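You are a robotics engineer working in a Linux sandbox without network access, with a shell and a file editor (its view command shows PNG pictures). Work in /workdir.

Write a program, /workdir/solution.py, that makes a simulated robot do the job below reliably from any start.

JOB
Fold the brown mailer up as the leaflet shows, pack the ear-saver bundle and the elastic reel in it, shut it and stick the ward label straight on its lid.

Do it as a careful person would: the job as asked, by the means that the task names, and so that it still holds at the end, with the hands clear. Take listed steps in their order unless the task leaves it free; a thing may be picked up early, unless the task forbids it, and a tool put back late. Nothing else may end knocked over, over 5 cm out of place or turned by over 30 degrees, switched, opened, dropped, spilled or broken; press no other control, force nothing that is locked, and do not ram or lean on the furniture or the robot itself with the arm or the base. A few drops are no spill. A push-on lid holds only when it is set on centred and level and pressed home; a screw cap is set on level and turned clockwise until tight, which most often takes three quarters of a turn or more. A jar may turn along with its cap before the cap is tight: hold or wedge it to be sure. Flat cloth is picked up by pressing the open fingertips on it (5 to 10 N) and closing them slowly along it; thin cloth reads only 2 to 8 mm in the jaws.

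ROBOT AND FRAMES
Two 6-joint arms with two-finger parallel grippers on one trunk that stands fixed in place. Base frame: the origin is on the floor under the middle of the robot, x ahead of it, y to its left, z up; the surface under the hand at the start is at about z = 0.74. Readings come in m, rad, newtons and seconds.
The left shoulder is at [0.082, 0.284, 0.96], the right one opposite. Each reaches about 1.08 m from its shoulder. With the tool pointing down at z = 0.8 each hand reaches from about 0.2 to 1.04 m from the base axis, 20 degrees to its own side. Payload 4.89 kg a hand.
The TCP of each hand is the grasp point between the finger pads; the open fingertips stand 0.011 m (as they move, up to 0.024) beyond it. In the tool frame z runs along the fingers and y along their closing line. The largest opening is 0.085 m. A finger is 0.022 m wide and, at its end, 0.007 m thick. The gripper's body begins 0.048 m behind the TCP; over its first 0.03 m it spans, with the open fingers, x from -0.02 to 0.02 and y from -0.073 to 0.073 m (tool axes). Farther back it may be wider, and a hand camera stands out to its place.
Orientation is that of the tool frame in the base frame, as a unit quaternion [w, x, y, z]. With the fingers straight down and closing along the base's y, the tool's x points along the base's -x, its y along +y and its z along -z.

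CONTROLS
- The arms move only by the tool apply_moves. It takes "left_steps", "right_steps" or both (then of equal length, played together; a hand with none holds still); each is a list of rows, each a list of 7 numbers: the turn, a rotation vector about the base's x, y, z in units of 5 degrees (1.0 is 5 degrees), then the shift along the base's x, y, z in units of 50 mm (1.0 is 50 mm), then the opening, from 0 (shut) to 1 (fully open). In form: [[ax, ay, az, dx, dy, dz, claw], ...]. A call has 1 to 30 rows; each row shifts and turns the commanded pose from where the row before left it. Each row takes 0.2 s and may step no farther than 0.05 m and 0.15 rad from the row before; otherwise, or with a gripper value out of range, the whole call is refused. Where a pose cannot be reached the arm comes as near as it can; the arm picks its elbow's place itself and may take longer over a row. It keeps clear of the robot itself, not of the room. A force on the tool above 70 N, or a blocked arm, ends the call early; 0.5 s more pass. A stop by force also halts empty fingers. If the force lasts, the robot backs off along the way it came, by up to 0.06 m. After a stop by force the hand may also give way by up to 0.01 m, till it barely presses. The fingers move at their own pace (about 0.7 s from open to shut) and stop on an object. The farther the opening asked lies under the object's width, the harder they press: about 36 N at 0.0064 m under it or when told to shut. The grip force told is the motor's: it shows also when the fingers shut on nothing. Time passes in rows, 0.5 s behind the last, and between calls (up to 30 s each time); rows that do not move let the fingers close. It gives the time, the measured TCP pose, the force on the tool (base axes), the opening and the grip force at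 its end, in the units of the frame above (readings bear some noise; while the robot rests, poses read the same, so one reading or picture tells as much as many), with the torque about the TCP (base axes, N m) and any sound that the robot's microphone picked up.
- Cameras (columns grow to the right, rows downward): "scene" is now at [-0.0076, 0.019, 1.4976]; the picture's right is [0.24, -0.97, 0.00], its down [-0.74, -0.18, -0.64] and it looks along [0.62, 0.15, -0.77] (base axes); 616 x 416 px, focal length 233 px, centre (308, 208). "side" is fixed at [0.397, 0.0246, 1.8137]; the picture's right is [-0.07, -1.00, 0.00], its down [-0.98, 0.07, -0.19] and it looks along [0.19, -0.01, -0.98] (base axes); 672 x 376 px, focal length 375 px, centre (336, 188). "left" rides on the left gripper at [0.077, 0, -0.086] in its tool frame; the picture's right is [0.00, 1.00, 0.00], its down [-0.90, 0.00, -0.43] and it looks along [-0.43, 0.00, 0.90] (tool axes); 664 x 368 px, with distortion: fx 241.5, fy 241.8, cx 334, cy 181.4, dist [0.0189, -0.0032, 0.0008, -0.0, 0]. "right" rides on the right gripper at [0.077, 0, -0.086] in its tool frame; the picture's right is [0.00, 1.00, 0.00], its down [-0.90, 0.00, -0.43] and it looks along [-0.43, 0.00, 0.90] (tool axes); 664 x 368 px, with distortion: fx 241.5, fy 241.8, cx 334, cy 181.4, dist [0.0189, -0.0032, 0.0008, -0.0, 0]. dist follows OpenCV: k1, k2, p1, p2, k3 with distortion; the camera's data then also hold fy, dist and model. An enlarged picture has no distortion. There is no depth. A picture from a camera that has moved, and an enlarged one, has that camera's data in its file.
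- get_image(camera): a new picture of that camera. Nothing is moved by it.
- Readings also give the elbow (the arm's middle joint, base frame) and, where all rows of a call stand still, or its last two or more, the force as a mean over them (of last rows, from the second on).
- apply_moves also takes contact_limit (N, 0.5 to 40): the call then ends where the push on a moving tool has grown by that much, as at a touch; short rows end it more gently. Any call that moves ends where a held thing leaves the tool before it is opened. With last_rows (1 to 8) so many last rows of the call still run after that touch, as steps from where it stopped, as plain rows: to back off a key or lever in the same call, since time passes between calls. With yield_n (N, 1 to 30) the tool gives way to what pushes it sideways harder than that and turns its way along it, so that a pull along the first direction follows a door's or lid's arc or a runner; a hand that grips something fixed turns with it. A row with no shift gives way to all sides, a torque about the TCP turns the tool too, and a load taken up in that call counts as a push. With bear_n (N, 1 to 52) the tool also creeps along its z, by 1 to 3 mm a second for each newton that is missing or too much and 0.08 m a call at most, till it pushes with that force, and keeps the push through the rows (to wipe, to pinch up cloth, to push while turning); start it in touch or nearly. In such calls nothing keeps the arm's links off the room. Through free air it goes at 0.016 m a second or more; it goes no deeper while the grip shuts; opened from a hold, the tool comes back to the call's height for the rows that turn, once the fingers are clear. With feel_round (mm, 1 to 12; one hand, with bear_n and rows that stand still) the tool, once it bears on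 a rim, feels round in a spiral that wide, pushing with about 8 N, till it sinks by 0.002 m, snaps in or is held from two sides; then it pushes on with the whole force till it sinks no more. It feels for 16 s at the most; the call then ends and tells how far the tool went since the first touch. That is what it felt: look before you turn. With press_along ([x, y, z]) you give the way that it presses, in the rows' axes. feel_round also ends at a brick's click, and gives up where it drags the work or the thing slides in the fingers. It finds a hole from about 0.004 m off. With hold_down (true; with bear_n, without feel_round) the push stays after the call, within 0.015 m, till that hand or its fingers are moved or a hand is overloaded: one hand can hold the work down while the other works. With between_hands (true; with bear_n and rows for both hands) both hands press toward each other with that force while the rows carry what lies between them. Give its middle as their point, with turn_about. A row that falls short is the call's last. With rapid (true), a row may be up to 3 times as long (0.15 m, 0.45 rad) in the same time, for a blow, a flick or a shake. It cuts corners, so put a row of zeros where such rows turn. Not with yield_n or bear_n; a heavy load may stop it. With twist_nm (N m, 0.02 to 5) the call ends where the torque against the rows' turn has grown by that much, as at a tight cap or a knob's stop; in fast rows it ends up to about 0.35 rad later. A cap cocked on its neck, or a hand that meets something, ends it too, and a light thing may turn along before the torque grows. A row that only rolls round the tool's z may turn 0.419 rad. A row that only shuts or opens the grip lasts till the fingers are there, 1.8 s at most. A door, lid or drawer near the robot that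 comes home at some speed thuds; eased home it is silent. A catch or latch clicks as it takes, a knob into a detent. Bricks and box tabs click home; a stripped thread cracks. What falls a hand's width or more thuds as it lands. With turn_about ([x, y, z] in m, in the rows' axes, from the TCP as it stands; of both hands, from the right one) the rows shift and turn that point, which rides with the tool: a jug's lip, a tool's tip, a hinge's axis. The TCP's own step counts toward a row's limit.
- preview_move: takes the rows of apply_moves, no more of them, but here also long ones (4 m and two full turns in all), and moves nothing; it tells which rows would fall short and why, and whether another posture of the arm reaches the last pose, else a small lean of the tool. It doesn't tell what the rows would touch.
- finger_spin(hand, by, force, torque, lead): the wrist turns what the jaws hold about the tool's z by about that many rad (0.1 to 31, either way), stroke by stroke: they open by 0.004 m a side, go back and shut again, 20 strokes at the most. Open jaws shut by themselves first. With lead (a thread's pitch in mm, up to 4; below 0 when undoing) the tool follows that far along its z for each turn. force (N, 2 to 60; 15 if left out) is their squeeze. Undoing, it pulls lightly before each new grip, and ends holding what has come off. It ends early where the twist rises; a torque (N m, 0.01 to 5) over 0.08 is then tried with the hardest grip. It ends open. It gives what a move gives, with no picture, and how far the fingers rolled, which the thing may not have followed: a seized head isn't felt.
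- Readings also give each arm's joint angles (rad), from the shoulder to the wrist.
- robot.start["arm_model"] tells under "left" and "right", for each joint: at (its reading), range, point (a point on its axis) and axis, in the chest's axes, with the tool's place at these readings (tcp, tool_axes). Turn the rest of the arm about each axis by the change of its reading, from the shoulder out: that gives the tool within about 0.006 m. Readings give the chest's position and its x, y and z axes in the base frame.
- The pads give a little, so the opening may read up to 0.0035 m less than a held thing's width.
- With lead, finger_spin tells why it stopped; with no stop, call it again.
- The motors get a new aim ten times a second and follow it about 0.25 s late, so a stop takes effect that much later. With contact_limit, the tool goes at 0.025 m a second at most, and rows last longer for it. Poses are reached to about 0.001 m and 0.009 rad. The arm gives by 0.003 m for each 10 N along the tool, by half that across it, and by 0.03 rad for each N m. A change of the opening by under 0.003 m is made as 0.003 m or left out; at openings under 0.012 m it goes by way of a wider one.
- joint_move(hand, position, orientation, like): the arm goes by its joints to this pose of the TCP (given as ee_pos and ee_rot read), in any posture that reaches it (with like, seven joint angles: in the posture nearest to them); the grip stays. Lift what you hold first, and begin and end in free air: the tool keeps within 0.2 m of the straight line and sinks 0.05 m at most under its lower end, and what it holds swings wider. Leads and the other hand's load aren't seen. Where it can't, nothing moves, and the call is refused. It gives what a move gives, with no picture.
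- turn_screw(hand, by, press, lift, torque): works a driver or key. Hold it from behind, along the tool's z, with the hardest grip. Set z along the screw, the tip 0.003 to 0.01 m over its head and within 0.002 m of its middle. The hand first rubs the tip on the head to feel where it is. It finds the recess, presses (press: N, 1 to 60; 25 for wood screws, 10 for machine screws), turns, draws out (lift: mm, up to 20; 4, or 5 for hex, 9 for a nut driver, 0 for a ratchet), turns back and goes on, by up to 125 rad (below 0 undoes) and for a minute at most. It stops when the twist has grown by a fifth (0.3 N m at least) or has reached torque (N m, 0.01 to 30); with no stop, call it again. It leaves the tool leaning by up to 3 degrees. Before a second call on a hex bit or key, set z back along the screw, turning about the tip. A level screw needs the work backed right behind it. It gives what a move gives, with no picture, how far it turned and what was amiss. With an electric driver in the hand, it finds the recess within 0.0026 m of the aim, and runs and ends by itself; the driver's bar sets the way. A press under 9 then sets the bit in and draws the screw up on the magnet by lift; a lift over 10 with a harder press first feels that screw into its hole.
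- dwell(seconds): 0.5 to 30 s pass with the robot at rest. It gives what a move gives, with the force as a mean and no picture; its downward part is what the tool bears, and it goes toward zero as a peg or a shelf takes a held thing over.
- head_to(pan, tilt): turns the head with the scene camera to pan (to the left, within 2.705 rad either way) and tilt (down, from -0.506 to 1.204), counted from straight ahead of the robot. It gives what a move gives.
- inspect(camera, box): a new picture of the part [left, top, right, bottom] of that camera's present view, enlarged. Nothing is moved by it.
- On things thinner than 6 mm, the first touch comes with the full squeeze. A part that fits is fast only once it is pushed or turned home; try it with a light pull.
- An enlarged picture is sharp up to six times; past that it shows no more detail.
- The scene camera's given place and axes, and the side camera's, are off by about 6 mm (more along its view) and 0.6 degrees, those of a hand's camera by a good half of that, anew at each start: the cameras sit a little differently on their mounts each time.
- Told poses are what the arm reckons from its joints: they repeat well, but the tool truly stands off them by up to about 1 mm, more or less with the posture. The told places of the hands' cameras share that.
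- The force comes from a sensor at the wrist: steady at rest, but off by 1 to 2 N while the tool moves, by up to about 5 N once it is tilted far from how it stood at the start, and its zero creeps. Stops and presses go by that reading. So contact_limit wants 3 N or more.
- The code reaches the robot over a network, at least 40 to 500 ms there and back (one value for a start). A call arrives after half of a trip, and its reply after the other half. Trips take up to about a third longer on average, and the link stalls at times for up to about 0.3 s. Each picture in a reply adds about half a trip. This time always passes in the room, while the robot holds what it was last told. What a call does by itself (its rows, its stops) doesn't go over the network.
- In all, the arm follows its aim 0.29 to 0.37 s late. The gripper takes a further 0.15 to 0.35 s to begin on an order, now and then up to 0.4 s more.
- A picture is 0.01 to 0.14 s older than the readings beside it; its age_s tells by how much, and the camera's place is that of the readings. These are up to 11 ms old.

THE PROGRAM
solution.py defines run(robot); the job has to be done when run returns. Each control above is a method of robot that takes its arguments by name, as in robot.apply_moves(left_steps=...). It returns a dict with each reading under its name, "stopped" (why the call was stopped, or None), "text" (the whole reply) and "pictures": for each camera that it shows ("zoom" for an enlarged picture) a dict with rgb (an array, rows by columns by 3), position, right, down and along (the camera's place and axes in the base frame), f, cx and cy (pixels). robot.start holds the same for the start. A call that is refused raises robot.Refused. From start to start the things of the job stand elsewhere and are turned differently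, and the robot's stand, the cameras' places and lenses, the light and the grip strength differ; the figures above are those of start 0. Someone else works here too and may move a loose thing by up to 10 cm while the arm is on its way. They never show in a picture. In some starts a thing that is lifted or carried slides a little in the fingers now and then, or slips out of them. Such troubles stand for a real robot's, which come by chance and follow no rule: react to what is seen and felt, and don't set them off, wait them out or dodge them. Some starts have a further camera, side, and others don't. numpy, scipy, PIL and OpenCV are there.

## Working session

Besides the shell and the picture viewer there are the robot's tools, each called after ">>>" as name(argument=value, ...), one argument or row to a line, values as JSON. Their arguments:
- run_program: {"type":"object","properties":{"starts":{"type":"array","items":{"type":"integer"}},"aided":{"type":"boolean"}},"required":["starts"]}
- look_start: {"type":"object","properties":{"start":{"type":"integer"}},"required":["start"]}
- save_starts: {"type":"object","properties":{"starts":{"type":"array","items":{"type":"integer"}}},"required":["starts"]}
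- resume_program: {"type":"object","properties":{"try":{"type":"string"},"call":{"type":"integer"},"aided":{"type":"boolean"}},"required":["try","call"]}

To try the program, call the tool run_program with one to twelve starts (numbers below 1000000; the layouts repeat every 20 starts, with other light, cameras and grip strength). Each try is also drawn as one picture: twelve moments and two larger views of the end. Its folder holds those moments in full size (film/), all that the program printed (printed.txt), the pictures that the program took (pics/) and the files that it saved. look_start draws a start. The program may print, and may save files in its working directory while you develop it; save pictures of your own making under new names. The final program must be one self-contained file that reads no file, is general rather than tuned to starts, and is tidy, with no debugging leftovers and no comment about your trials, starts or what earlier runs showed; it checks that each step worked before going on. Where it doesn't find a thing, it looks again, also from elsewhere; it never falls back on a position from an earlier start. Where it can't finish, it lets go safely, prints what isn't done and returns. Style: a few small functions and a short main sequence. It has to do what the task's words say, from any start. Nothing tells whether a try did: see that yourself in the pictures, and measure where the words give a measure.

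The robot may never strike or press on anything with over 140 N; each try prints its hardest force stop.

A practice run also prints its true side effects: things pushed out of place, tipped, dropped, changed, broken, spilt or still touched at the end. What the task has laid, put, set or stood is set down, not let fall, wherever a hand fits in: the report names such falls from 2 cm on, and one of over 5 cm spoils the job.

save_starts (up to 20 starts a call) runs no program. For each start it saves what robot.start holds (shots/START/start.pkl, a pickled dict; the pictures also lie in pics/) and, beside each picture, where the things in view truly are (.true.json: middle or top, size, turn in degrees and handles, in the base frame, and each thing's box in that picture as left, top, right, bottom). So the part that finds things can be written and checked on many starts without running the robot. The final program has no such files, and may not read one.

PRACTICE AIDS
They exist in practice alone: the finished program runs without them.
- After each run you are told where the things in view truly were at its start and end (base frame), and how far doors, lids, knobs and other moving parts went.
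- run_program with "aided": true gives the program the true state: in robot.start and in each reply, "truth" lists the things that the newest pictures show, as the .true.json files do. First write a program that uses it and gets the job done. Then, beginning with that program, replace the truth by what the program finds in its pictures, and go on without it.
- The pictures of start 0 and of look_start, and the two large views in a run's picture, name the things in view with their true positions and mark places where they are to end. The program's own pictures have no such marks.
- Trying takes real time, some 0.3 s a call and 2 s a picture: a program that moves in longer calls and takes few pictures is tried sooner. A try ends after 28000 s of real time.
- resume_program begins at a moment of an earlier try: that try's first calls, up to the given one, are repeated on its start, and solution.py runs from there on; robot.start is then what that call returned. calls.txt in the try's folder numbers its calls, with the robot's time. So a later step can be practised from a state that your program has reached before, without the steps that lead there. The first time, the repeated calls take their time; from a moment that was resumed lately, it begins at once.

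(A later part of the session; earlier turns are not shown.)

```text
truly, at the end (base frame, m): brown mailer middle [0.535, -0.027, 0.741], turned -90.0 degrees; ear-saver bundle middle [0.509, -0.024, 0.752], turned 90.0 degrees; brown mailer inside top [0.539, -0.027, 0.743], turned -90.0 degrees; elastic reel middle [0.554, -0.027, 0.752], turned -35.0 degrees; ward label middle [0.529, -0.047, 0.804], turned -91.0 degrees; brown mailer left wall top middle [0.536, 0.073, 0.804], turned to 92.3 degrees (shut 90.0, open 0.0); brown mailer right wall top middle [0.535, -0.127, 0.804], turned to 94.3 degrees (shut 90.0, open 0.0); brown mailer left front ear middle [0.504, 0.073, 0.772], turned to 89.5 degrees (shut 90.0, open 0.0); brown mailer right front ear middle [0.503, -0.127, 0.772], turned to 89.5 degrees (shut 90.0, open 0.0); brown mailer left outer wall middle [0.536, 0.077, 0.773], turned to 89.6 degrees (shut 90.0, open 0.0); brown mailer right outer wall middle [0.535, -0.13, 0.773], turned to 89.6 degrees (shut 90.0, open 0.0); brown mailer left lid wing middle [0.537, 0.06, 0.78], turned to 103.2 degrees (shut 90.0, open 0.0); brown mailer left inner wall middle [0.536, 0.07, 0.773], turned to 87.1 degrees (shut 90.0, open 0.0); brown mailer right lid wing middle [0.536, -0.113, 0.78], turned to 103.2 degrees (shut 90.0, open 0.0); brown mailer right inner wall middle [0.535, -0.123, 0.773], turned to 85.1 degrees (shut 90.0, open 0.0); brown mailer left back ear middle [0.567, 0.073, 0.771], turned to 89.5 degrees (shut 90.0, open 0.0)
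truly, parts that move: brown mailer front wall turns from 90 (shut) to 0 (open) degrees: 0 at the start, -0.1 to 133.6 on the way, 89.4 at the end; brown mailer left front ear turns from 90 (shut) to 0 (open) degrees: -0 at the start, -0.2 to 157 on the way, 89.5 at the end; brown mailer right front ear turns from 90 (shut) to 0 (open) degrees: -0 at the start, -0 to 163.8 on the way, 89.5 at the end; brown mailer tuck flap turns from 90 (shut) to 0 (open) degrees: -0 at the start, -0 to 114.9 on the way, 88.1 at the end; brown mailer left outer wall turns from 90 (shut) to 0 (open) degrees: -0 at the start, -0.1 to 90.4 on the way, 89.6 at the end; brown mailer right lid wing turns from 90 (shut) to 0 (open) degrees: 0 at the start, -0.1 to 172 on the way, 103.2 at the end; brown mailer left wall top turns from 90 (shut) to 0 (open) degrees: -0 at the start, -0.1 to 97.8 on the way, 92.3 at the end; brown mailer lid turns from 90 (shut) to 0 (open) degrees: -0 at the start, -1.2 to 91.5 on the way, 91.5 at the end
Done: finding the things.
Done: folding front and back wall.
Done: folding the side walls.
Done: packing.
Done: shutting the lid.
Done: sticking the label on.
The mailer is folded, packed, shut and labelled.

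start 2003: the program ran to its end; ended at 984 s after 322 calls; force stops 0; side effects: none; picture: runs/078_start2003/film.png
truly, at the start (base frame, m): brown mailer middle [0.332, -0.404, 0.741], turned -76.0 degrees; ear-saver bundle middle [0.3, -0.061, 0.749], turned -128.0 degrees; brown mailer inside top [0.336, -0.403, 0.743], turned -76.0 degrees; elastic reel middle [0.514, -0.084, 0.749], turned -74.0 degrees; ward label middle [0.501, -0.753, 0.815], turned -54.0 degrees; label feeder middle [0.54, -0.724, 0.777], turned -54.0 degrees; brown mailer right lid wing middle [0.53, -0.472, 0.741], turned to 0.0 degrees (shut 90.0, open 0.0); brown mailer right back ear middle [0.447, -0.504, 0.741], turned to 0.0 degrees (shut 90.0, open 0.0); brown mailer right inner wall middle [0.383, -0.602, 0.741], turned to 0.0 degrees (shut 90.0, open 0.0); brown mailer right wall top middle [0.374, -0.569, 0.741], turned to 0.0 degrees (shut 90.0, open 0.0); brown mailer right outer wall middle [0.365, -0.535, 0.741], turned to -0.0 degrees (shut 90.0, open 0.0); leaflet middle [0.782, -0.427, 0.873], turned -92.0 degrees; brown mailer lid middle [0.501, -0.361, 0.741], turned to -0.0 degrees (shut 90.0, open 0.0); brown mailer back wall middle [0.417, -0.382, 0.741], turned to -0.0 degrees (shut 90.0, open 0.0); brown mailer tuck flap middle [0.581, -0.34, 0.741], turned to -0.0 degrees (shut 90.0, open 0.0); small stock carton middle [0.83, -0.06, 0.785], turned -90.0 degrees
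truly, at the end (base frame, m): brown mailer middle [0.556, -0.12, 0.741], turned -106.0 degrees; ear-saver bundle middle [0.531, -0.11, 0.752], turned -106.0 degrees; brown mailer inside top [0.56, -0.121, 0.743], turned -106.0 degrees; elastic reel middle [0.574, -0.127, 0.752], turned 72.0 degrees; ward label middle [0.547, -0.14, 0.804], turned -106.0 degrees; brown mailer left wall top middle [0.584, -0.024, 0.804], turned to 92.3 degrees (shut 90.0, open 0.0); brown mailer right wall top middle [0.528, -0.216, 0.804], turned to 92.8 degrees (shut 90.0, open 0.0); brown mailer left front ear middle [0.554, -0.015, 0.772], turned to 89.5 degrees (shut 90.0, open 0.0); brown mailer right front ear middle [0.498, -0.207, 0.772], turned to 89.5 degrees (shut 90.0, open 0.0); brown mailer left outer wall middle [0.585, -0.021, 0.773], turned to 89.6 degrees (shut 90.0, open 0.0); brown mailer right outer wall middle [0.527, -0.22, 0.773], turned to 89.6 degrees (shut 90.0, open 0.0); brown mailer left lid wing middle [0.581, -0.037, 0.78], turned to 103.2 degrees (shut 90.0, open 0.0); brown mailer left inner wall middle [0.583, -0.028, 0.773], turned to 87.1 degrees (shut 90.0, open 0.0); brown mailer right lid wing middle [0.533, -0.204, 0.78], turned to 103.2 degrees (shut 90.0, open 0.0); brown mailer right inner wall middle [0.529, -0.213, 0.773], turned to 86.5 degrees (shut 90.0, open 0.0); brown mailer left back ear middle [0.614, -0.033, 0.771], turned to 89.5 degrees (shut 90.0, open 0.0)
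truly, parts that move: brown mailer right lid wing turns from 90 (shut) to 0 (open) degrees: 0 at the start, -0.1 to 172 on the way, 103.2 at the end; brown mailer right back ear turns from 90 (shut) to 0 (open) degrees: 0 at the start, -62.6 to 155.4 on the way, 89.5 at the end; brown mailer right inner wall turns from 90 (shut) to 0 (open) degrees: 0 at the start, 0 to 96.8 on the way, 86.5 at the end; brown mailer right wall top turns from 90 (shut) to 0 (open) degrees: 0 at the start, 0 to 98.3 on the way, 92.8 at the end; brown mailer right outer wall turns from 90 (shut) to 0 (open) degrees: -0 at the start, -0 to 90.4 on the way, 89.6 at the end; brown mailer lid turns from 90 (shut) to 0 (open) degrees: -0 at the start, -1.3 to 91.5 on the way, 91.5 at the end; brown mailer back wall turns from 90 (shut) to 0 (open) degrees: -0 at the start, -0.1 to 157.5 on the way, 90.9 at the end; brown mailer tuck flap turns from 90 (shut) to 0 (open) degrees: -0 at the start, -0 to 115.2 on the way, 88.1 at the end
Done: finding the things.
Done: folding front and back wall.
Done: folding the side walls.
Done: packing.
Done: shutting the lid.
Done: sticking the label on.
The mailer is folded, packed, shut and labelled.

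start 2004: the program ran to its end; ended at 748 s after 284 calls; force stops 0; side effects: none; picture: runs/078_start2004/film.png
truly, at the start (base frame, m): brown mailer middle [0.655, 0.111, 0.741], turned -67.0 degrees; ear-saver bundle middle [0.416, 0.267, 0.749], turned -156.0 degrees; brown mailer inside top [0.659, 0.113, 0.743], turned -67.0 degrees; elastic reel middle [0.516, 0.423, 0.749], turned -49.0 degrees; ward label middle [0.894, -0.134, 0.815], turned -76.0 degrees; small stock carton middle [0.735, 0.651, 0.785], turned -45.0 degrees; brown mailer right front ear middle [0.623, -0.038, 0.741], turned to -0.0 degrees (shut 90.0, open 0.0); brown mailer left inner wall middle [0.577, 0.3, 0.741], turned to 0.0 degrees (shut 90.0, open 0.0); brown mailer left wall top middle [0.59, 0.268, 0.741], turned to 0.0 degrees (shut 90.0, open 0.0); brown mailer left back ear middle [0.687, 0.26, 0.741], turned to 0.0 degrees (shut 90.0, open 0.0); brown mailer left lid wing middle [0.772, 0.285, 0.741], turned to 0.0 degrees (shut 90.0, open 0.0); brown mailer right inner wall middle [0.733, -0.077, 0.741], turned to 0.0 degrees (shut 90.0, open 0.0); brown mailer right wall top middle [0.72, -0.046, 0.741], turned to 0.0 degrees (shut 90.0, open 0.0); brown mailer right outer wall middle [0.707, -0.014, 0.741], turned to -0.0 degrees (shut 90.0, open 0.0); leaflet middle [0.937, 0.394, 0.873], turned -45.0 degrees; brown mailer left outer wall middle [0.603, 0.236, 0.741], turned to -0.0 degrees (shut 90.0, open 0.0)
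truly, at the end (base frame, m): brown mailer middle [0.675, -0.01, 0.741], turned -78.0 degrees; ear-saver bundle middle [0.649, -0.014, 0.752], turned 101.0 degrees; brown mailer inside top [0.679, -0.01, 0.743], turned -78.0 degrees; elastic reel middle [0.696, -0.006, 0.752], turned -72.0 degrees; ward label middle [0.675, -0.032, 0.804], turned -79.0 degrees; brown mailer left wall top middle [0.655, 0.088, 0.804], turned to 90.6 degrees (shut 90.0, open 0.0); brown mailer right wall top middle [0.695, -0.109, 0.804], turned to 93.7 degrees (shut 90.0, open 0.0); brown mailer left front ear middle [0.624, 0.081, 0.772], turned to 89.5 degrees (shut 90.0, open 0.0); brown mailer left outer wall middle [0.654, 0.091, 0.773], turned to 89.6 degrees (shut 90.0, open 0.0); brown mailer right outer wall middle [0.696, -0.112, 0.773], turned to 89.6 degrees (shut 90.0, open 0.0); brown mailer left lid wing middle [0.659, 0.075, 0.78], turned to 103.2 degrees (shut 90.0, open 0.0); brown mailer left inner wall middle [0.656, 0.084, 0.773], turned to 88.8 degrees (shut 90.0, open 0.0); brown mailer right lid wing middle [0.694, -0.095, 0.78], turned to 103.2 degrees (shut 90.0, open 0.0); brown mailer right inner wall middle [0.694, -0.105, 0.773], turned to 85.6 degrees (shut 90.0, open 0.0); brown mailer left back ear middle [0.685, 0.094, 0.771], turned to 89.5 degrees (shut 90.0, open 0.0); brown mailer right back ear middle [0.725, -0.102, 0.771], turned to 89.5 degrees (shut 90.0, open 0.0)
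truly, parts that move: brown mailer right front ear turns from 90 (shut) to 0 (open) degrees: -0 at the start, -0.2 to 159.2 on the way, 89.5 at the end; brown mailer left inner wall turns from 90 (shut) to 0 (open) degrees: 0 at the start, 0 to 105.7 on the way, 88.8 at the end; brown mailer left wall top turns from 90 (shut) to 0 (open) degrees: 0 at the start, -1 to 96.5 on the way, 90.6 at the end; brown mailer left back ear turns from 90 (shut) to 0 (open) degrees: 0 at the start, -64.6 to 152.8 on the way, 89.5 at the end; brown mailer left lid wing turns from 90 (shut) to 0 (open) degrees: 0 at the start, 0 to 172 on the way, 103.2 at the end; brown mailer right inner wall turns from 90 (shut) to 0 (open) degrees: 0 at the start, 0 to 109.4 on the way, 85.6 at the end; brown mailer right wall top turns from 90 (shut) to 0 (open) degrees: 0 at the start, 0 to 99.5 on the way, 93.7 at the end; brown mailer right outer wall turns from 90 (shut) to 0 (open) degrees: -0 at the start, -0 to 90.4 on the way, 89.6 at the end
Done: finding the things.
Done: folding front and back wall.
Done: folding the side walls.
Done: packing.
Done: shutting the lid.
Done: sticking the label on.
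The mailer is folded, packed, shut and labelled.

start 2005: the program ran to its end; ended at 611 s after 252 calls; force stops 0; side effects: none; picture: runs/078_start2005/film.png
truly, at the start (base frame, m): brown mailer middle [0.598, -0.018, 0.741], turned -62.0 degrees; ear-saver bundle middle [0.405, 0.177, 0.749], turned -76.0 degrees; brown mailer inside top [0.602, -0.016, 0.743], turned -62.0 degrees; elastic reel middle [0.499, 0.27, 0.749], turned 144.0 degrees; ward label middle [0.895, -0.205, 0.815], turned -66.0 degrees; brown mailer left inner wall middle [0.502, 0.162, 0.741], turned to 0.0 degrees (shut 90.0, open 0.0); brown mailer left wall top middle [0.519, 0.132, 0.741], turned to 0.0 degrees (shut 90.0, open 0.0); brown mailer left back ear middle [0.616, 0.133, 0.741], turned to 0.0 degrees (shut 90.0, open 0.0); brown mailer left outer wall middle [0.535, 0.101, 0.741], turned to -0.0 degrees (shut 90.0, open 0.0); brown mailer left lid wing middle [0.699, 0.166, 0.741], turned to 0.0 degrees (shut 90.0, open 0.0); brown mailer right front ear middle [0.581, -0.169, 0.741], turned to -0.0 degrees (shut 90.0, open 0.0); brown mailer left front ear middle [0.463, 0.051, 0.741], turned to -0.0 degrees (shut 90.0, open 0.0); brown mailer front wall middle [0.521, -0.06, 0.741], turned to 0.0 degrees (shut 90.0, open 0.0); brown mailer right outer wall middle [0.662, -0.137, 0.741], turned to -0.0 degrees (shut 90.0, open 0.0); brown mailer right wall top middle [0.678, -0.168, 0.741], turned to 0.0 degrees (shut 90.0, open 0.0); brown mailer back wall middle [0.676, 0.023, 0.741], turned to -0.0 degrees (shut 90.0, open 0.0)
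truly, at the end (base frame, m): brown mailer middle [0.646, -0.133, 0.741], turned -70.0 degrees; ear-saver bundle middle [0.62, -0.14, 0.752], turned -69.0 degrees; brown mailer inside top [0.65, -0.132, 0.743], turned -70.0 degrees; elastic reel middle [0.663, -0.127, 0.752], turned 166.0 degrees; ward label middle [0.649, -0.154, 0.804], turned -70.0 degrees; brown mailer left wall top middle [0.611, -0.039, 0.805], turned to 89.1 degrees (shut 90.0, open 0.0); brown mailer right wall top middle [0.681, -0.227, 0.804], turned to 93.4 degrees (shut 90.0, open 0.0); brown mailer right front ear middle [0.651, -0.238, 0.772], turned to 89.5 degrees (shut 90.0, open 0.0); brown mailer left front ear middle [0.581, -0.051, 0.772], turned to 89.5 degrees (shut 90.0, open 0.0); brown mailer left outer wall middle [0.61, -0.036, 0.773], turned to 89.6 degrees (shut 90.0, open 0.0); brown mailer right outer wall middle [0.682, -0.23, 0.773], turned to 89.6 degrees (shut 90.0, open 0.0); brown mailer left lid wing middle [0.617, -0.052, 0.78], turned to 103.2 degrees (shut 90.0, open 0.0); brown mailer left inner wall middle [0.612, -0.043, 0.774], turned to 90.2 degrees (shut 90.0, open 0.0); brown mailer right lid wing middle [0.677, -0.214, 0.78], turned to 103.2 degrees (shut 90.0, open 0.0); brown mailer right inner wall middle [0.68, -0.224, 0.773], turned to 85.9 degrees (shut 90.0, open 0.0); brown mailer left back ear middle [0.64, -0.029, 0.771], turned to 89.5 degrees (shut 90.0, open 0.0)
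truly, parts that move: brown mailer left inner wall turns from 90 (shut) to 0 (open) degrees: 0 at the start, 0 to 99.6 on the way, 90.2 at the end; brown mailer left wall top turns from 90 (shut) to 0 (open) degrees: 0 at the start, -1 to 94.1 on the way, 89.1 at the end; brown mailer left back ear turns from 90 (shut) to 0 (open) degrees: 0 at the start, -63.8 to 152 on the way, 89.5 at the end; brown mailer left outer wall turns from 90 (shut) to 0 (open) degrees: -0 at the start, -0 to 90.4 on the way, 89.6 at the end; brown mailer left lid wing turns from 90 (shut) to 0 (open) degrees: 0 at the start, 0 to 172 on the way, 103.2 at the end; brown mailer right front ear turns from 90 (shut) to 0 (open) degrees: -0 at the start, -0.6 to 161.7 on the way, 89.5 at the end; brown mailer left front ear turns from 90 (shut) to 0 (open) degrees: -0 at the start, -0.5 to 161 on the way, 89.5 at the end; brown mailer front wall turns from 90 (shut) to 0 (open) degrees: 0 at the start, -0.5 to 134.5 on the way, 89.4 at the end
Done: finding the things.
Done: folding front and back wall.
Done: folding the side walls.
Done: packing.
Done: shutting the lid.
Done: sticking the label on.
The mailer is folded, packed, shut and labelled.

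start 2006: the program ran to its end; ended at 870 s after 301 calls; force stops 0; side effects: none; picture: runs/078_start2006/film.png
truly, at the start (base frame, m): brown mailer middle [0.487, -0.344, 0.741], turned -83.0 degrees; ear-saver bundle middle [0.702, -0.015, 0.749], turned -1.0 degrees; brown mailer inside top [0.491, -0.343, 0.743], turned -83.0 degrees; elastic reel middle [0.577, -0.093, 0.749], turned 73.0 degrees; ward label middle [0.565, -0.657, 0.815], turned -111.0 degrees; brown mailer right front ear middle [0.416, -0.478, 0.741], turned to -0.0 degrees (shut 90.0, open 0.0); brown mailer right wall top middle [0.508, -0.512, 0.741], turned to 0.0 degrees (shut 90.0, open 0.0); brown mailer right inner wall middle [0.512, -0.546, 0.741], turned to 0.0 degrees (shut 90.0, open 0.0); brown mailer right outer wall middle [0.504, -0.478, 0.741], turned to -0.0 degrees (shut 90.0, open 0.0); brown mailer right back ear middle [0.588, -0.457, 0.741], turned to 0.0 degrees (shut 90.0, open 0.0); brown mailer front wall middle [0.4, -0.354, 0.741], turned to 0.0 degrees (shut 90.0, open 0.0); label feeder middle [0.609, -0.674, 0.777], turned -111.0 degrees; brown mailer back wall middle [0.575, -0.333, 0.741], turned to -0.0 degrees (shut 90.0, open 0.0); brown mailer left inner wall middle [0.463, -0.141, 0.741], turned to 0.0 degrees (shut 90.0, open 0.0); brown mailer right lid wing middle [0.675, -0.437, 0.741], turned to 0.0 degrees (shut 90.0, open 0.0); brown mailer left wall top middle [0.467, -0.175, 0.741], turned to 0.0 degrees (shut 90.0, open 0.0)
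truly, at the end (base frame, m): brown mailer middle [0.499, -0.17, 0.741], turned -117.0 degrees; ear-saver bundle middle [0.477, -0.156, 0.752], turned -117.0 degrees; brown mailer inside top [0.503, -0.172, 0.743], turned -117.0 degrees; elastic reel middle [0.516, -0.179, 0.752], turned 163.0 degrees; ward label middle [0.486, -0.184, 0.804], turned -118.0 degrees; brown mailer left wall top middle [0.545, -0.081, 0.804], turned to 92.6 degrees (shut 90.0, open 0.0); brown mailer right wall top middle [0.453, -0.259, 0.804], turned to 92.6 degrees (shut 90.0, open 0.0); brown mailer left front ear middle [0.517, -0.067, 0.772], turned to 89.5 degrees (shut 90.0, open 0.0); brown mailer right front ear middle [0.425, -0.244, 0.772], turned to 89.5 degrees (shut 90.0, open 0.0); brown mailer left outer wall middle [0.547, -0.078, 0.773], turned to 89.6 degrees (shut 90.0, open 0.0); brown mailer right outer wall middle [0.451, -0.262, 0.773], turned to 89.6 degrees (shut 90.0, open 0.0); brown mailer left lid wing middle [0.54, -0.094, 0.78], turned to 103.2 degrees (shut 90.0, open 0.0); brown mailer left inner wall middle [0.543, -0.085, 0.773], turned to 86.7 degrees (shut 90.0, open 0.0); brown mailer right lid wing middle [0.46, -0.248, 0.78], turned to 103.2 degrees (shut 90.0, open 0.0); brown mailer right inner wall middle [0.455, -0.256, 0.773], turned to 86.7 degrees (shut 90.0, open 0.0); brown mailer left back ear middle [0.573, -0.096, 0.771], turned to 89.5 degrees (shut 90.0, open 0.0)
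truly, parts that move: brown mailer right front ear turns from 90 (shut) to 0 (open) degrees: -0 at the start, -1.2 to 159.3 on the way, 89.5 at the end; brown mailer right wall top turns from 90 (shut) to 0 (open) degrees: 0 at the start, 0 to 96.4 on the way, 92.6 at the end; brown mailer right inner wall turns from 90 (shut) to 0 (open) degrees: 0 at the start, 0 to 99 on the way, 86.7 at the end; brown mailer right outer wall turns from 90 (shut) to 0 (open) degrees: -0 at the start, -0 to 90.4 on the way, 89.6 at the end; brown mailer right back ear turns from 90 (shut) to 0 (open) degrees: 0 at the start, -63.5 to 153.9 on the way, 89.5 at the end; brown mailer front wall turns from 90 (shut) to 0 (open) degrees: 0 at the start, 0 to 134.8 on the way, 89.4 at the end; brown mailer back wall turns from 90 (shut) to 0 (open) degrees: -0 at the start, -0.1 to 157.5 on the way, 90.9 at the end; brown mailer left inner wall turns from 90 (shut) to 0 (open) degrees: 0 at the start, 0 to 99.5 on the way, 86.7 at the end
Done: finding the things.
Done: folding front and back wall.
Done: folding the side walls.
Done: packing.
Done: shutting the lid.
Done: sticking the label on.
The mailer is folded, packed, shut and labelled.

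start 2007: the program ran to its end; ended at 883 s after 325 calls; force stops 0; side effects: none; picture: runs/078_start2007/film.png
truly, at the start (base frame, m): brown mailer middle [0.704, -0.059, 0.741], turned 20.0 degrees; ear-saver bundle middle [0.41, 0.151, 0.749], turned -7.0 degrees; brown mailer inside top [0.703, -0.055, 0.743], turned 20.0 degrees; elastic reel middle [0.704, 0.297, 0.749], turned -171.0 degrees; ward label middle [0.916, -0.299, 0.815], turned -39.0 degrees; brown mailer left inner wall middle [0.512, -0.127, 0.741], turned to -0.0 degrees (shut 90.0, open 0.0); brown mailer left wall top middle [0.544, -0.116, 0.741], turned to -0.0 degrees (shut 90.0, open 0.0); brown mailer left outer wall middle [0.577, -0.104, 0.741], turned to -0.0 degrees (shut 90.0, open 0.0); brown mailer left front ear middle [0.616, -0.182, 0.741], turned to -0.0 degrees (shut 90.0, open 0.0); brown mailer tuck flap middle [0.618, 0.183, 0.741], turned to -0.0 degrees (shut 90.0, open 0.0); brown mailer left back ear middle [0.558, -0.019, 0.741], turned to 0.0 degrees (shut 90.0, open 0.0); brown mailer lid middle [0.646, 0.105, 0.741], turned to -0.0 degrees (shut 90.0, open 0.0); brown mailer left lid wing middle [0.537, 0.067, 0.741], turned to 0.0 degrees (shut 90.0, open 0.0); brown mailer front wall middle [0.734, -0.142, 0.741], turned to 0.0 degrees (shut 90.0, open 0.0); brown mailer right lid wing middle [0.754, 0.145, 0.741], turned to 0.0 degrees (shut 90.0, open 0.0); brown mailer back wall middle [0.675, 0.024, 0.741], turned to -0.0 degrees (shut 90.0, open 0.0)
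truly, at the end (base frame, m): brown mailer middle [0.596, 0.13, 0.741], turned -67.0 degrees; ear-saver bundle middle [0.57, 0.121, 0.752], turned -68.0 degrees; brown mailer inside top [0.6, 0.131, 0.743], turned -67.0 degrees; elastic reel middle [0.613, 0.137, 0.752], turned -118.0 degrees; ward label middle [0.599, 0.11, 0.804], turned -68.0 degrees; brown mailer left wall top middle [0.558, 0.222, 0.804], turned to 92.4 degrees (shut 90.0, open 0.0); brown mailer right wall top middle [0.635, 0.037, 0.804], turned to 94.4 degrees (shut 90.0, open 0.0); brown mailer left front ear middle [0.528, 0.21, 0.772], turned to 89.5 degrees (shut 90.0, open 0.0); brown mailer right front ear middle [0.605, 0.025, 0.772], turned to 89.5 degrees (shut 90.0, open 0.0); brown mailer left outer wall middle [0.556, 0.225, 0.773], turned to 89.6 degrees (shut 90.0, open 0.0); brown mailer right outer wall middle [0.636, 0.034, 0.773], turned to 89.6 degrees (shut 90.0, open 0.0); brown mailer left lid wing middle [0.564, 0.21, 0.78], turned to 103.2 degrees (shut 90.0, open 0.0); brown mailer left inner wall middle [0.559, 0.219, 0.773], turned to 86.9 degrees (shut 90.0, open 0.0); brown mailer right lid wing middle [0.631, 0.05, 0.78], turned to 103.2 degrees (shut 90.0, open 0.0); brown mailer right inner wall middle [0.633, 0.041, 0.773], turned to 85.0 degrees (shut 90.0, open 0.0); brown mailer left back ear middle [0.586, 0.234, 0.771], turned to 89.5 degrees (shut 90.0, open 0.0)
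truly, parts that move: brown mailer left inner wall turns from 90 (shut) to 0 (open) degrees: -0 at the start, -0 to 99.1 on the way, 86.9 at the end; brown mailer left wall top turns from 90 (shut) to 0 (open) degrees: -0 at the start, -1 to 96.6 on the way, 92.4 at the end; brown mailer left outer wall turns from 90 (shut) to 0 (open) degrees: -0 at the start, -0 to 90.4 on the way, 89.6 at the end; brown mailer left front ear turns from 90 (shut) to 0 (open) degrees: -0 at the start, -1.4 to 161.5 on the way, 89.5 at the end; brown mailer tuck flap turns from 90 (shut) to 0 (open) degrees: -0 at the start, -0 to 111 on the way, 88.1 at the end; brown mailer left back ear turns from 90 (shut) to 0 (open) degrees: 0 at the start, -62.8 to 150 on the way, 89.5 at the end; brown mailer lid turns from 90 (shut) to 0 (open) degrees: -0 at the start, -1.3 to 91.5 on the way, 91.5 at the end; brown mailer left lid wing turns from 90 (shut) to 0 (open) degrees: 0 at the start, 0 to 172 on the way, 103.2 at the end
Done: finding the things.
Done: folding front and back wall.
Done: folding the side walls.
Done: packing.
Done: shutting the lid.
Done: sticking the label on.
The mailer is folded, packed, shut and labelled.

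start 2008: the program ran to its end; ended at 835 s after 322 calls; force stops 0; side effects: none; picture: runs/078_start2008/film.png
truly, at the start (base frame, m): brown mailer middle [0.658, -0.007, 0.741], turned -36.0 degrees; ear-saver bundle middle [0.498, 0.345, 0.749], turned 109.0 degrees; brown mailer inside top [0.661, -0.004, 0.743], turned -36.0 degrees; elastic reel middle [0.743, 0.418, 0.749], turned 103.0 degrees; ward label middle [0.892, -0.279, 0.815], turned -8.0 degrees; brown mailer front wall middle [0.606, -0.077, 0.741], turned to -0.0 degrees (shut 90.0, open 0.0); brown mailer left lid wing middle [0.669, 0.202, 0.741], turned to 0.0 degrees (shut 90.0, open 0.0); brown mailer left back ear middle [0.609, 0.137, 0.741], turned to 0.0 degrees (shut 90.0, open 0.0); brown mailer right front ear middle [0.707, -0.151, 0.741], turned to -0.0 degrees (shut 90.0, open 0.0); brown mailer left front ear middle [0.506, -0.002, 0.741], turned to -0.0 degrees (shut 90.0, open 0.0); brown mailer left inner wall middle [0.494, 0.114, 0.741], turned to 0.0 degrees (shut 90.0, open 0.0); brown mailer left wall top middle [0.521, 0.094, 0.741], turned to 0.0 degrees (shut 90.0, open 0.0); brown mailer lid middle [0.762, 0.134, 0.741], turned to -0.0 degrees (shut 90.0, open 0.0); brown mailer left outer wall middle [0.55, 0.073, 0.741], turned to -0.0 degrees (shut 90.0, open 0.0); brown mailer tuck flap middle [0.811, 0.2, 0.741], turned to -0.0 degrees (shut 90.0, open 0.0); brown mailer right outer wall middle [0.767, -0.087, 0.741], turned to -0.0 degrees (shut 90.0, open 0.0)
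truly, at the end (base frame, m): brown mailer middle [0.618, 0.076, 0.741], turned -82.0 degrees; ear-saver bundle middle [0.591, 0.075, 0.752], turned 98.0 degrees; brown mailer inside top [0.622, 0.076, 0.743], turned -82.0 degrees; elastic reel middle [0.637, 0.077, 0.752], turned 83.0 degrees; ward label middle [0.616, 0.056, 0.804], turned -82.0 degrees; brown mailer left wall top middle [0.605, 0.175, 0.804], turned to 91.8 degrees (shut 90.0, open 0.0); brown mailer right wall top middle [0.632, -0.023, 0.804], turned to 94.0 degrees (shut 90.0, open 0.0); brown mailer right front ear middle [0.6, -0.028, 0.772], turned to 89.5 degrees (shut 90.0, open 0.0); brown mailer left front ear middle [0.573, 0.171, 0.772], turned to 89.5 degrees (shut 90.0, open 0.0); brown mailer left outer wall middle [0.604, 0.178, 0.773], turned to 89.6 degrees (shut 90.0, open 0.0); brown mailer right outer wall middle [0.632, -0.027, 0.773], turned to 89.6 degrees (shut 90.0, open 0.0); brown mailer left lid wing middle [0.608, 0.162, 0.78], turned to 103.2 degrees (shut 90.0, open 0.0); brown mailer left inner wall middle [0.605, 0.171, 0.773], turned to 87.5 degrees (shut 90.0, open 0.0); brown mailer right lid wing middle [0.631, -0.01, 0.78], turned to 103.2 degrees (shut 90.0, open 0.0); brown mailer right inner wall middle [0.631, -0.02, 0.773], turned to 85.4 degrees (shut 90.0, open 0.0); brown mailer left back ear middle [0.636, 0.179, 0.771], turned to 89.5 degrees (shut 90.0, open 0.0)
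truly, parts that move: brown mailer front wall turns from 90 (shut) to 0 (open) degrees: -0 at the start, -0.5 to 134.8 on the way, 89.4 at the end; brown mailer left lid wing turns from 90 (shut) to 0 (open) degrees: 0 at the start, 0 to 172 on the way, 103.2 at the end; brown mailer left back ear turns from 90 (shut) to 0 (open) degrees: 0 at the start, -63.4 to 152.9 on the way, 89.5 at the end; brown mailer right front ear turns from 90 (shut) to 0 (open) degrees: -0 at the start, -1 to 163.8 on the way, 89.5 at the end; brown mailer left front ear turns from 90 (shut) to 0 (open) degrees: -0 at the start, -1 to 162 on the way, 89.5 at the end; brown mailer left inner wall turns from 90 (shut) to 0 (open) degrees: 0 at the start, 0 to 100.1 on the way, 87.5 at the end; brown mailer left wall top turns from 90 (shut) to 0 (open) degrees: 0 at the start, -1 to 97.9 on the way, 91.8 at the end; brown mailer lid turns from 90 (shut) to 0 (open) degrees: -0 at the start, -1.5 to 91.5 on the way, 91.5 at the end
Done: finding the things.
Done: folding front and back wall.
Done: folding the side walls.
Done: packing.
Done: shutting the lid.
Done: sticking the label on.
The mailer is folded, packed, shut and labelled.

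start 2009: the program ran to its end; ended at 779 s after 286 calls; force stops 0; side effects: none; picture: runs/078_start2009/film.png
truly, at the start (base frame, m): brown mailer middle [0.737, 0.005, 0.741], turned -57.0 degrees; ear-saver bundle middle [0.705, 0.285, 0.749], turned 14.0 degrees; brown mailer inside top [0.74, 0.008, 0.743], turned -57.0 degrees; elastic reel middle [0.579, 0.333, 0.749], turned -4.0 degrees; ward label middle [0.976, -0.243, 0.815], turned -31.0 degrees; brown mailer left inner wall middle [0.626, 0.176, 0.741], turned to 0.0 degrees (shut 90.0, open 0.0); brown mailer left wall top middle [0.644, 0.148, 0.741], turned to 0.0 degrees (shut 90.0, open 0.0); brown mailer left outer wall middle [0.663, 0.118, 0.741], turned to -0.0 degrees (shut 90.0, open 0.0); brown mailer left back ear middle [0.741, 0.157, 0.741], turned to 0.0 degrees (shut 90.0, open 0.0); brown mailer left front ear middle [0.596, 0.063, 0.741], turned to -0.0 degrees (shut 90.0, open 0.0); brown mailer right front ear middle [0.733, -0.147, 0.741], turned to -0.0 degrees (shut 90.0, open 0.0); brown mailer left lid wing middle [0.82, 0.198, 0.741], turned to 0.0 degrees (shut 90.0, open 0.0); brown mailer front wall middle [0.664, -0.043, 0.741], turned to 0.0 degrees (shut 90.0, open 0.0); brown mailer back wall middle [0.811, 0.054, 0.741], turned to -0.0 degrees (shut 90.0, open 0.0); brown mailer right outer wall middle [0.811, -0.108, 0.741], turned to -0.0 degrees (shut 90.0, open 0.0); brown mailer right wall top middle [0.83, -0.137, 0.741], turned to 0.0 degrees (shut 90.0, open 0.0)
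truly, at the end (base frame, m): brown mailer middle [0.675, -0.034, 0.741], turned -72.0 degrees; ear-saver bundle middle [0.648, -0.041, 0.752], turned -72.0 degrees; brown mailer inside top [0.679, -0.033, 0.743], turned -72.0 degrees; elastic reel middle [0.692, -0.029, 0.752], turned 10.0 degrees; ward label middle [0.676, -0.054, 0.804], turned -72.0 degrees; brown mailer left wall top middle [0.644, 0.061, 0.804], turned to 91.1 degrees (shut 90.0, open 0.0); brown mailer right wall top middle [0.706, -0.129, 0.804], turned to 93.4 degrees (shut 90.0, open 0.0); brown mailer left front ear middle [0.614, 0.051, 0.772], turned to 89.5 degrees (shut 90.0, open 0.0); brown mailer right front ear middle [0.676, -0.139, 0.772], turned to 89.5 degrees (shut 90.0, open 0.0); brown mailer left outer wall middle [0.643, 0.064, 0.773], turned to 89.6 degrees (shut 90.0, open 0.0); brown mailer right outer wall middle [0.707, -0.132, 0.773], turned to 89.6 degrees (shut 90.0, open 0.0); brown mailer left lid wing middle [0.649, 0.049, 0.78], turned to 103.2 degrees (shut 90.0, open 0.0); brown mailer left inner wall middle [0.645, 0.058, 0.773], turned to 88.2 degrees (shut 90.0, open 0.0); brown mailer right lid wing middle [0.703, -0.116, 0.78], turned to 103.2 degrees (shut 90.0, open 0.0); brown mailer right inner wall middle [0.705, -0.126, 0.773], turned to 86.0 degrees (shut 90.0, open 0.0); brown mailer left back ear middle [0.673, 0.071, 0.771], turned to 89.5 degrees (shut 90.0, open 0.0)
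truly, parts that move: brown mailer left inner wall turns from 90 (shut) to 0 (open) degrees: 0 at the start, 0 to 100.4 on the way, 88.2 at the end; brown mailer left wall top turns from 90 (shut) to 0 (open) degrees: 0 at the start, -0.9 to 93.8 on the way, 91.1 at the end; brown mailer left outer wall turns from 90 (shut) to 0 (open) degrees: -0 at the start, -0 to 90.4 on the way, 89.6 at the end; brown mailer left back ear turns from 90 (shut) to 0 (open) degrees: 0 at the start, -62.4 to 149 on the way, 89.5 at the end; brown mailer left front ear turns from 90 (shut) to 0 (open) degrees: -0 at the start, -0.2 to 163.5 on the way, 89.5 at the end; brown mailer right front ear turns from 90 (shut) to 0 (open) degrees: -0 at the start, -0.3 to 162.8 on the way, 89.5 at the end; brown mailer left lid wing turns from 90 (shut) to 0 (open) degrees: 0 at the start, 0 to 172 on the way, 103.2 at the end; brown mailer front wall turns from 90 (shut) to 0 (open) degrees: 0 at the start, -0.4 to 134.3 on the way, 89.3 at the end
Done: finding the things.
Done: folding front and back wall.
Done: folding the side walls.
Done: packing.
Done: shutting the lid.
Done: sticking the label on.
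The mailer is folded, packed, shut and labelled.

start 2010: the program ran to its end; ended at 612 s after 252 calls; force stops 0; side effects: none; picture: runs/078_start2010/film.png
truly, at the start (base frame, m): brown mailer middle [0.573, -0.02, 0.741], turned -17.0 degrees; ear-saver bundle middle [0.369, 0.138, 0.749], turned 25.0 degrees; brown mailer inside top [0.574, -0.017, 0.743], turned -17.0 degrees; elastic reel middle [0.434, 0.276, 0.749], turned 69.0 degrees; ward label middle [0.901, -0.295, 0.815], turned -30.0 degrees; brown mailer tuck flap middle [0.649, 0.226, 0.741], turned to -0.0 degrees (shut 90.0, open 0.0); brown mailer lid middle [0.624, 0.146, 0.741], turned to -0.0 degrees (shut 90.0, open 0.0); brown mailer right lid wing middle [0.735, 0.113, 0.741], turned to 0.0 degrees (shut 90.0, open 0.0); small stock carton middle [0.7, 0.474, 0.785], turned -45.0 degrees; brown mailer left lid wing middle [0.514, 0.181, 0.741], turned to 0.0 degrees (shut 90.0, open 0.0); brown mailer back wall middle [0.599, 0.064, 0.741], turned to -0.0 degrees (shut 90.0, open 0.0); leaflet middle [0.954, 0.183, 0.873], turned -45.0 degrees; brown mailer right back ear middle [0.718, 0.026, 0.741], turned to 0.0 degrees (shut 90.0, open 0.0); brown mailer left back ear middle [0.479, 0.099, 0.741], turned to 0.0 degrees (shut 90.0, open 0.0); brown mailer right front ear middle [0.667, -0.14, 0.741], turned to -0.0 degrees (shut 90.0, open 0.0); brown mailer right outer wall middle [0.702, -0.06, 0.741], turned to -0.0 degrees (shut 90.0, open 0.0)
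truly, at the end (base frame, m): brown mailer middle [0.597, -0.138, 0.741], turned -76.0 degrees; ear-saver bundle middle [0.57, -0.142, 0.752], turned -76.0 degrees; brown mailer inside top [0.601, -0.137, 0.743], turned -76.0 degrees; elastic reel middle [0.615, -0.133, 0.752], turned 81.0 degrees; ward label middle [0.597, -0.158, 0.804], turned -76.0 degrees; brown mailer left wall top middle [0.573, -0.04, 0.805], turned to 88.9 degrees (shut 90.0, open 0.0); brown mailer right wall top middle [0.621, -0.235, 0.804], turned to 94.0 degrees (shut 90.0, open 0.0); brown mailer right front ear middle [0.59, -0.243, 0.772], turned to 89.5 degrees (shut 90.0, open 0.0); brown mailer left front ear middle [0.542, -0.048, 0.772], turned to 89.5 degrees (shut 90.0, open 0.0); brown mailer right outer wall middle [0.622, -0.238, 0.773], turned to 89.6 degrees (shut 90.0, open 0.0); brown mailer left outer wall middle [0.573, -0.037, 0.773], turned to 89.6 degrees (shut 90.0, open 0.0); brown mailer right lid wing middle [0.619, -0.222, 0.78], turned to 103.2 degrees (shut 90.0, open 0.0); brown mailer left lid wing middle [0.578, -0.053, 0.78], turned to 103.2 degrees (shut 90.0, open 0.0); brown mailer left inner wall middle [0.574, -0.044, 0.774], turned to 90.5 degrees (shut 90.0, open 0.0); brown mailer right inner wall middle [0.62, -0.231, 0.773], turned to 85.3 degrees (shut 90.0, open 0.0); brown mailer right back ear middle [0.651, -0.228, 0.771], turned to 89.5 degrees (shut 90.0, open 0.0)
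truly, parts that move: brown mailer tuck flap turns from 90 (shut) to 0 (open) degrees: -0 at the start, -0 to 111.9 on the way, 88.1 at the end; brown mailer lid turns from 90 (shut) to 0 (open) degrees: -0 at the start, -1.3 to 91.5 on the way, 91.5 at the end; brown mailer right lid wing turns from 90 (shut) to 0 (open) degrees: 0 at the start, 0 to 172 on the way, 103.2 at the end; brown mailer left lid wing turns from 90 (shut) to 0 (open) degrees: 0 at the start, 0 to 172 on the way, 103.2 at the end; brown mailer back wall turns from 90 (shut) to 0 (open) degrees: -0 at the start, -0.1 to 156 on the way, 90.9 at the end; brown mailer right back ear turns from 90 (shut) to 0 (open) degrees: 0 at the start, -58.5 to 158.2 on the way, 89.5 at the end; brown mailer left back ear turns from 90 (shut) to 0 (open) degrees: 0 at the start, -58.5 to 152.5 on the way, 89.5 at the end; brown mailer right front ear turns from 90 (shut) to 0 (open) degrees: -0 at the start, -0.1 to 162.8 on the way, 89.5 at the end
Done: finding the things.
Done: folding front and back wall.
Done: folding the side walls.
Done: packing.
Done: shutting the lid.
Done: sticking the label on.
The mailer is folded, packed, shut and labelled.

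start 2011: the program ran to its end; ended at 952 s after 355 calls; force stops 0; side effects: none; picture: runs/078_start2011/film.png
truly, at the start (base frame, m): brown mailer middle [0.409, -0.354, 0.741], turned -150.0 degrees; ear-saver bundle middle [0.382, -0.084, 0.749], turned -46.0 degrees; brown mailer inside top [0.411, -0.357, 0.743], turned -150.0 degrees; elastic reel middle [0.52, -0.039, 0.749], turned -13.0 degrees; ward label middle [0.295, -0.737, 0.815], turned -57.0 degrees; brown mailer right lid wing middle [0.396, -0.563, 0.741], turned to 0.0 degrees (shut 90.0, open 0.0); brown mailer right back ear middle [0.344, -0.491, 0.741], turned to 0.0 degrees (shut 90.0, open 0.0); label feeder middle [0.335, -0.711, 0.777], turned -57.0 degrees; brown mailer lid middle [0.496, -0.505, 0.741], turned to -0.0 degrees (shut 90.0, open 0.0); brown mailer back wall middle [0.453, -0.43, 0.741], turned to -0.0 degrees (shut 90.0, open 0.0); brown mailer right outer wall middle [0.292, -0.421, 0.741], turned to -0.0 degrees (shut 90.0, open 0.0); brown mailer right wall top middle [0.262, -0.438, 0.741], turned to -0.0 degrees (shut 90.0, open 0.0); brown mailer tuck flap middle [0.537, -0.577, 0.741], turned to -0.0 degrees (shut 90.0, open 0.0); brown mailer left front ear middle [0.475, -0.217, 0.741], turned to -0.0 degrees (shut 90.0, open 0.0); brown mailer right inner wall middle [0.232, -0.455, 0.741], turned to 0.0 degrees (shut 90.0, open 0.0); brown mailer left wall top middle [0.557, -0.27, 0.741], turned to 0.0 degrees (shut 90.0, open 0.0)
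truly, at the end (base frame, m): brown mailer middle [0.454, -0.088, 0.741], turned -108.0 degrees; ear-saver bundle middle [0.429, -0.082, 0.752], turned 72.0 degrees; brown mailer inside top [0.458, -0.089, 0.743], turned -108.0 degrees; elastic reel middle [0.473, -0.095, 0.752], turned 126.0 degrees; ward label middle [0.445, -0.105, 0.804], turned -109.0 degrees; brown mailer left wall top middle [0.485, 0.007, 0.804], turned to 92.4 degrees (shut 90.0, open 0.0); brown mailer right wall top middle [0.423, -0.183, 0.804], turned to 92.8 degrees (shut 90.0, open 0.0); brown mailer left front ear middle [0.455, 0.017, 0.772], turned to 89.5 degrees (shut 90.0, open 0.0); brown mailer right front ear middle [0.393, -0.173, 0.772], turned to 89.5 degrees (shut 90.0, open 0.0); brown mailer left outer wall middle [0.486, 0.01, 0.773], turned to 89.6 degrees (shut 90.0, open 0.0); brown mailer right outer wall middle [0.422, -0.186, 0.773], turned to 89.6 degrees (shut 90.0, open 0.0); brown mailer left lid wing middle [0.482, -0.006, 0.78], turned to 103.2 degrees (shut 90.0, open 0.0); brown mailer left inner wall middle [0.484, 0.004, 0.773], turned to 86.9 degrees (shut 90.0, open 0.0); brown mailer right lid wing middle [0.428, -0.171, 0.78], turned to 103.2 degrees (shut 90.0, open 0.0); brown mailer right inner wall middle [0.424, -0.18, 0.773], turned to 86.5 degrees (shut 90.0, open 0.0); brown mailer left back ear middle [0.515, -0.003, 0.771], turned to 89.5 degrees (shut 90.0, open 0.0)
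truly, parts that move: brown mailer right lid wing turns from 90 (shut) to 0 (open) degrees: 0 at the start, 0 to 172 on the way, 103.2 at the end; brown mailer right back ear turns from 90 (shut) to 0 (open) degrees: 0 at the start, -64.1 to 152.6 on the way, 89.5 at the end; brown mailer lid turns from 90 (shut) to 0 (open) degrees: -0 at the start, -1.4 to 91.5 on the way, 91.5 at the end; brown mailer back wall turns from 90 (shut) to 0 (open) degrees: -0 at the start, -0.1 to 157.7 on the way, 90.9 at the end; brown mailer right outer wall turns from 90 (shut) to 0 (open) degrees: -0 at the start, -0 to 90.4 on the way, 89.6 at the end; brown mailer right wall top turns from 90 (shut) to 0 (open) degrees: -0 at the start, -0 to 97.5 on the way, 92.8 at the end; brown mailer tuck flap turns from 90 (shut) to 0 (open) degrees: -0 at the start, -0 to 113.9 on the way, 88.1 at the end; brown mailer left front ear turns from 90 (shut) to 0 (open) degrees: -0 at the start, -1.3 to 159.4 on the way, 89.5 at the end
Done: finding the things.
Done: folding front and back wall.
Done: folding the side walls.
Done: packing.
Done: shutting the lid.
Done: sticking the label on.
The mailer is folded, packed, shut and labelled.
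```

View /workdir/runs/078_start2003/film.png

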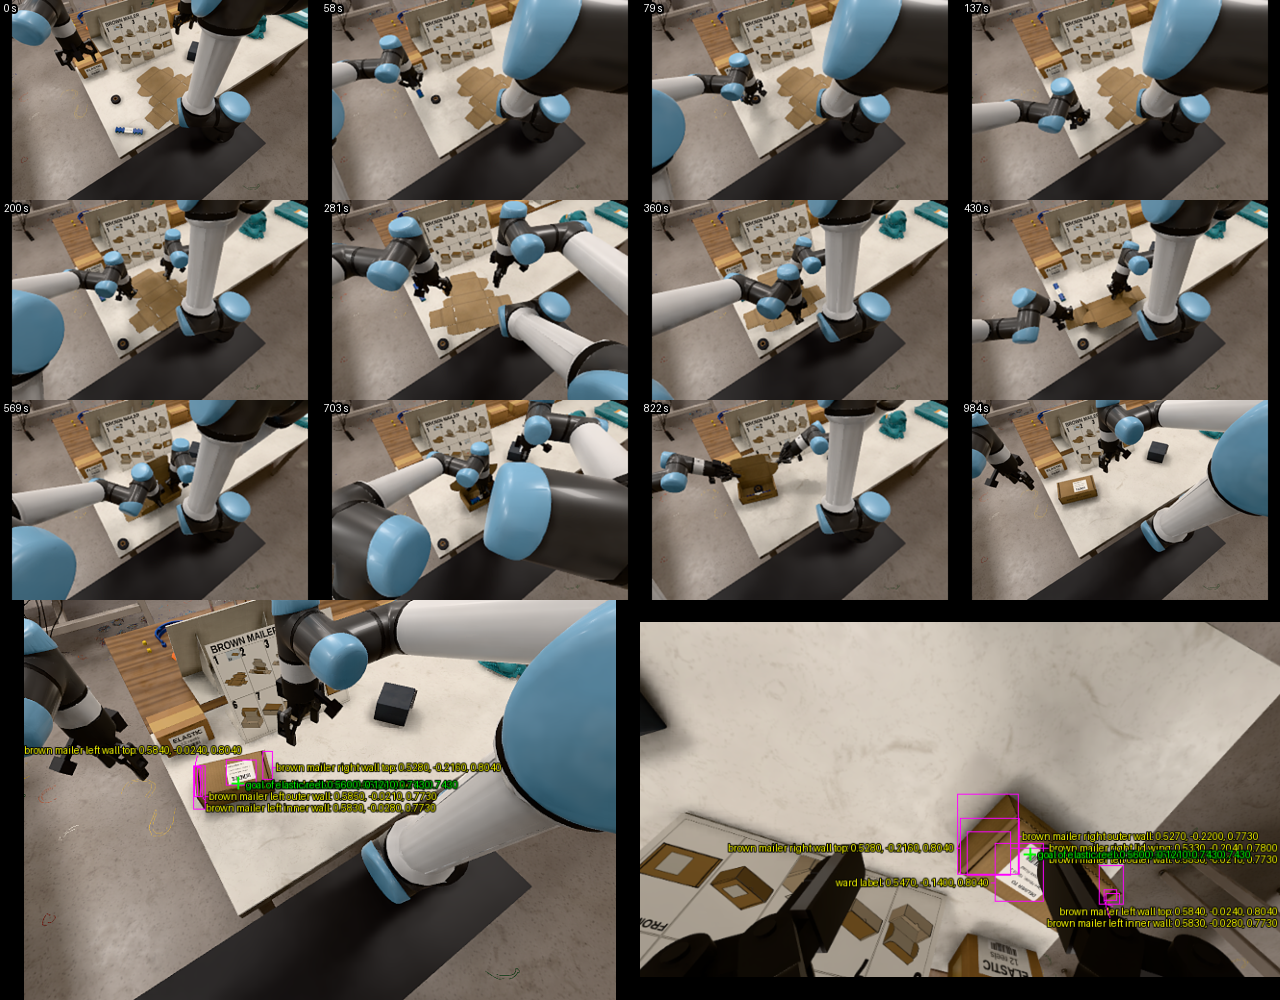

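```bash
cd /workdir; ls runs/078_start2003 runs/078_start2003/film; ls runs/078_start2003/pics | tail -8; cmp solution.py dev/final_v2.py && echo same
```

```text
runs/078_start2003:
calls.txt
film
film.png
pics
printed.txt
solution.py

runs/078_start2003/film:
00_0s.png
01_58s.png
02_79s.png
03_137s.png
04_200s.png
05_281s.png
06_360s.png
07_430s.png
08_569s.png
09_703s.png
10_822s.png
11_984s.png
338_left.json
338_left.png
358_left.json
358_left.png
360_left.json
360_left.png
361_right.json
361_right.png
same
```

```bash
cd /workdir; cat > dev/ends.py <<'EOF'
import sys,glob,json,numpy as np,cv2
from PIL import Image,ImageDraw
ds=sorted(glob.glob(f'/workdir/runs/{sys.argv[1]}_*')); W,H=400,260
S=Image.new('RGB',(W*4,H*((len(ds)*2+3)//4)))
for i,d in enumerate(ds):
    ps=sorted(glob.glob(d+'/pics/*.png'))
    for k,p in enumerate((ps[-3],ps[-1] if 'left' in ps[-3] else ps[-2])):
        im=Image.open(p).convert('RGB').crop((112,40,552,326)).resize((W,H)); ImageDraw.Draw(im).text((4,4),d[-4:]+' '+p.split('/')[-1],fill=(255,0,0))
        n=2*i+k; S.paste(im,(n%4*W,n//4*H))
S.save('/tmp/ends.png')
EOF
python dev/ends.py 078
```

```text
(no output)
```

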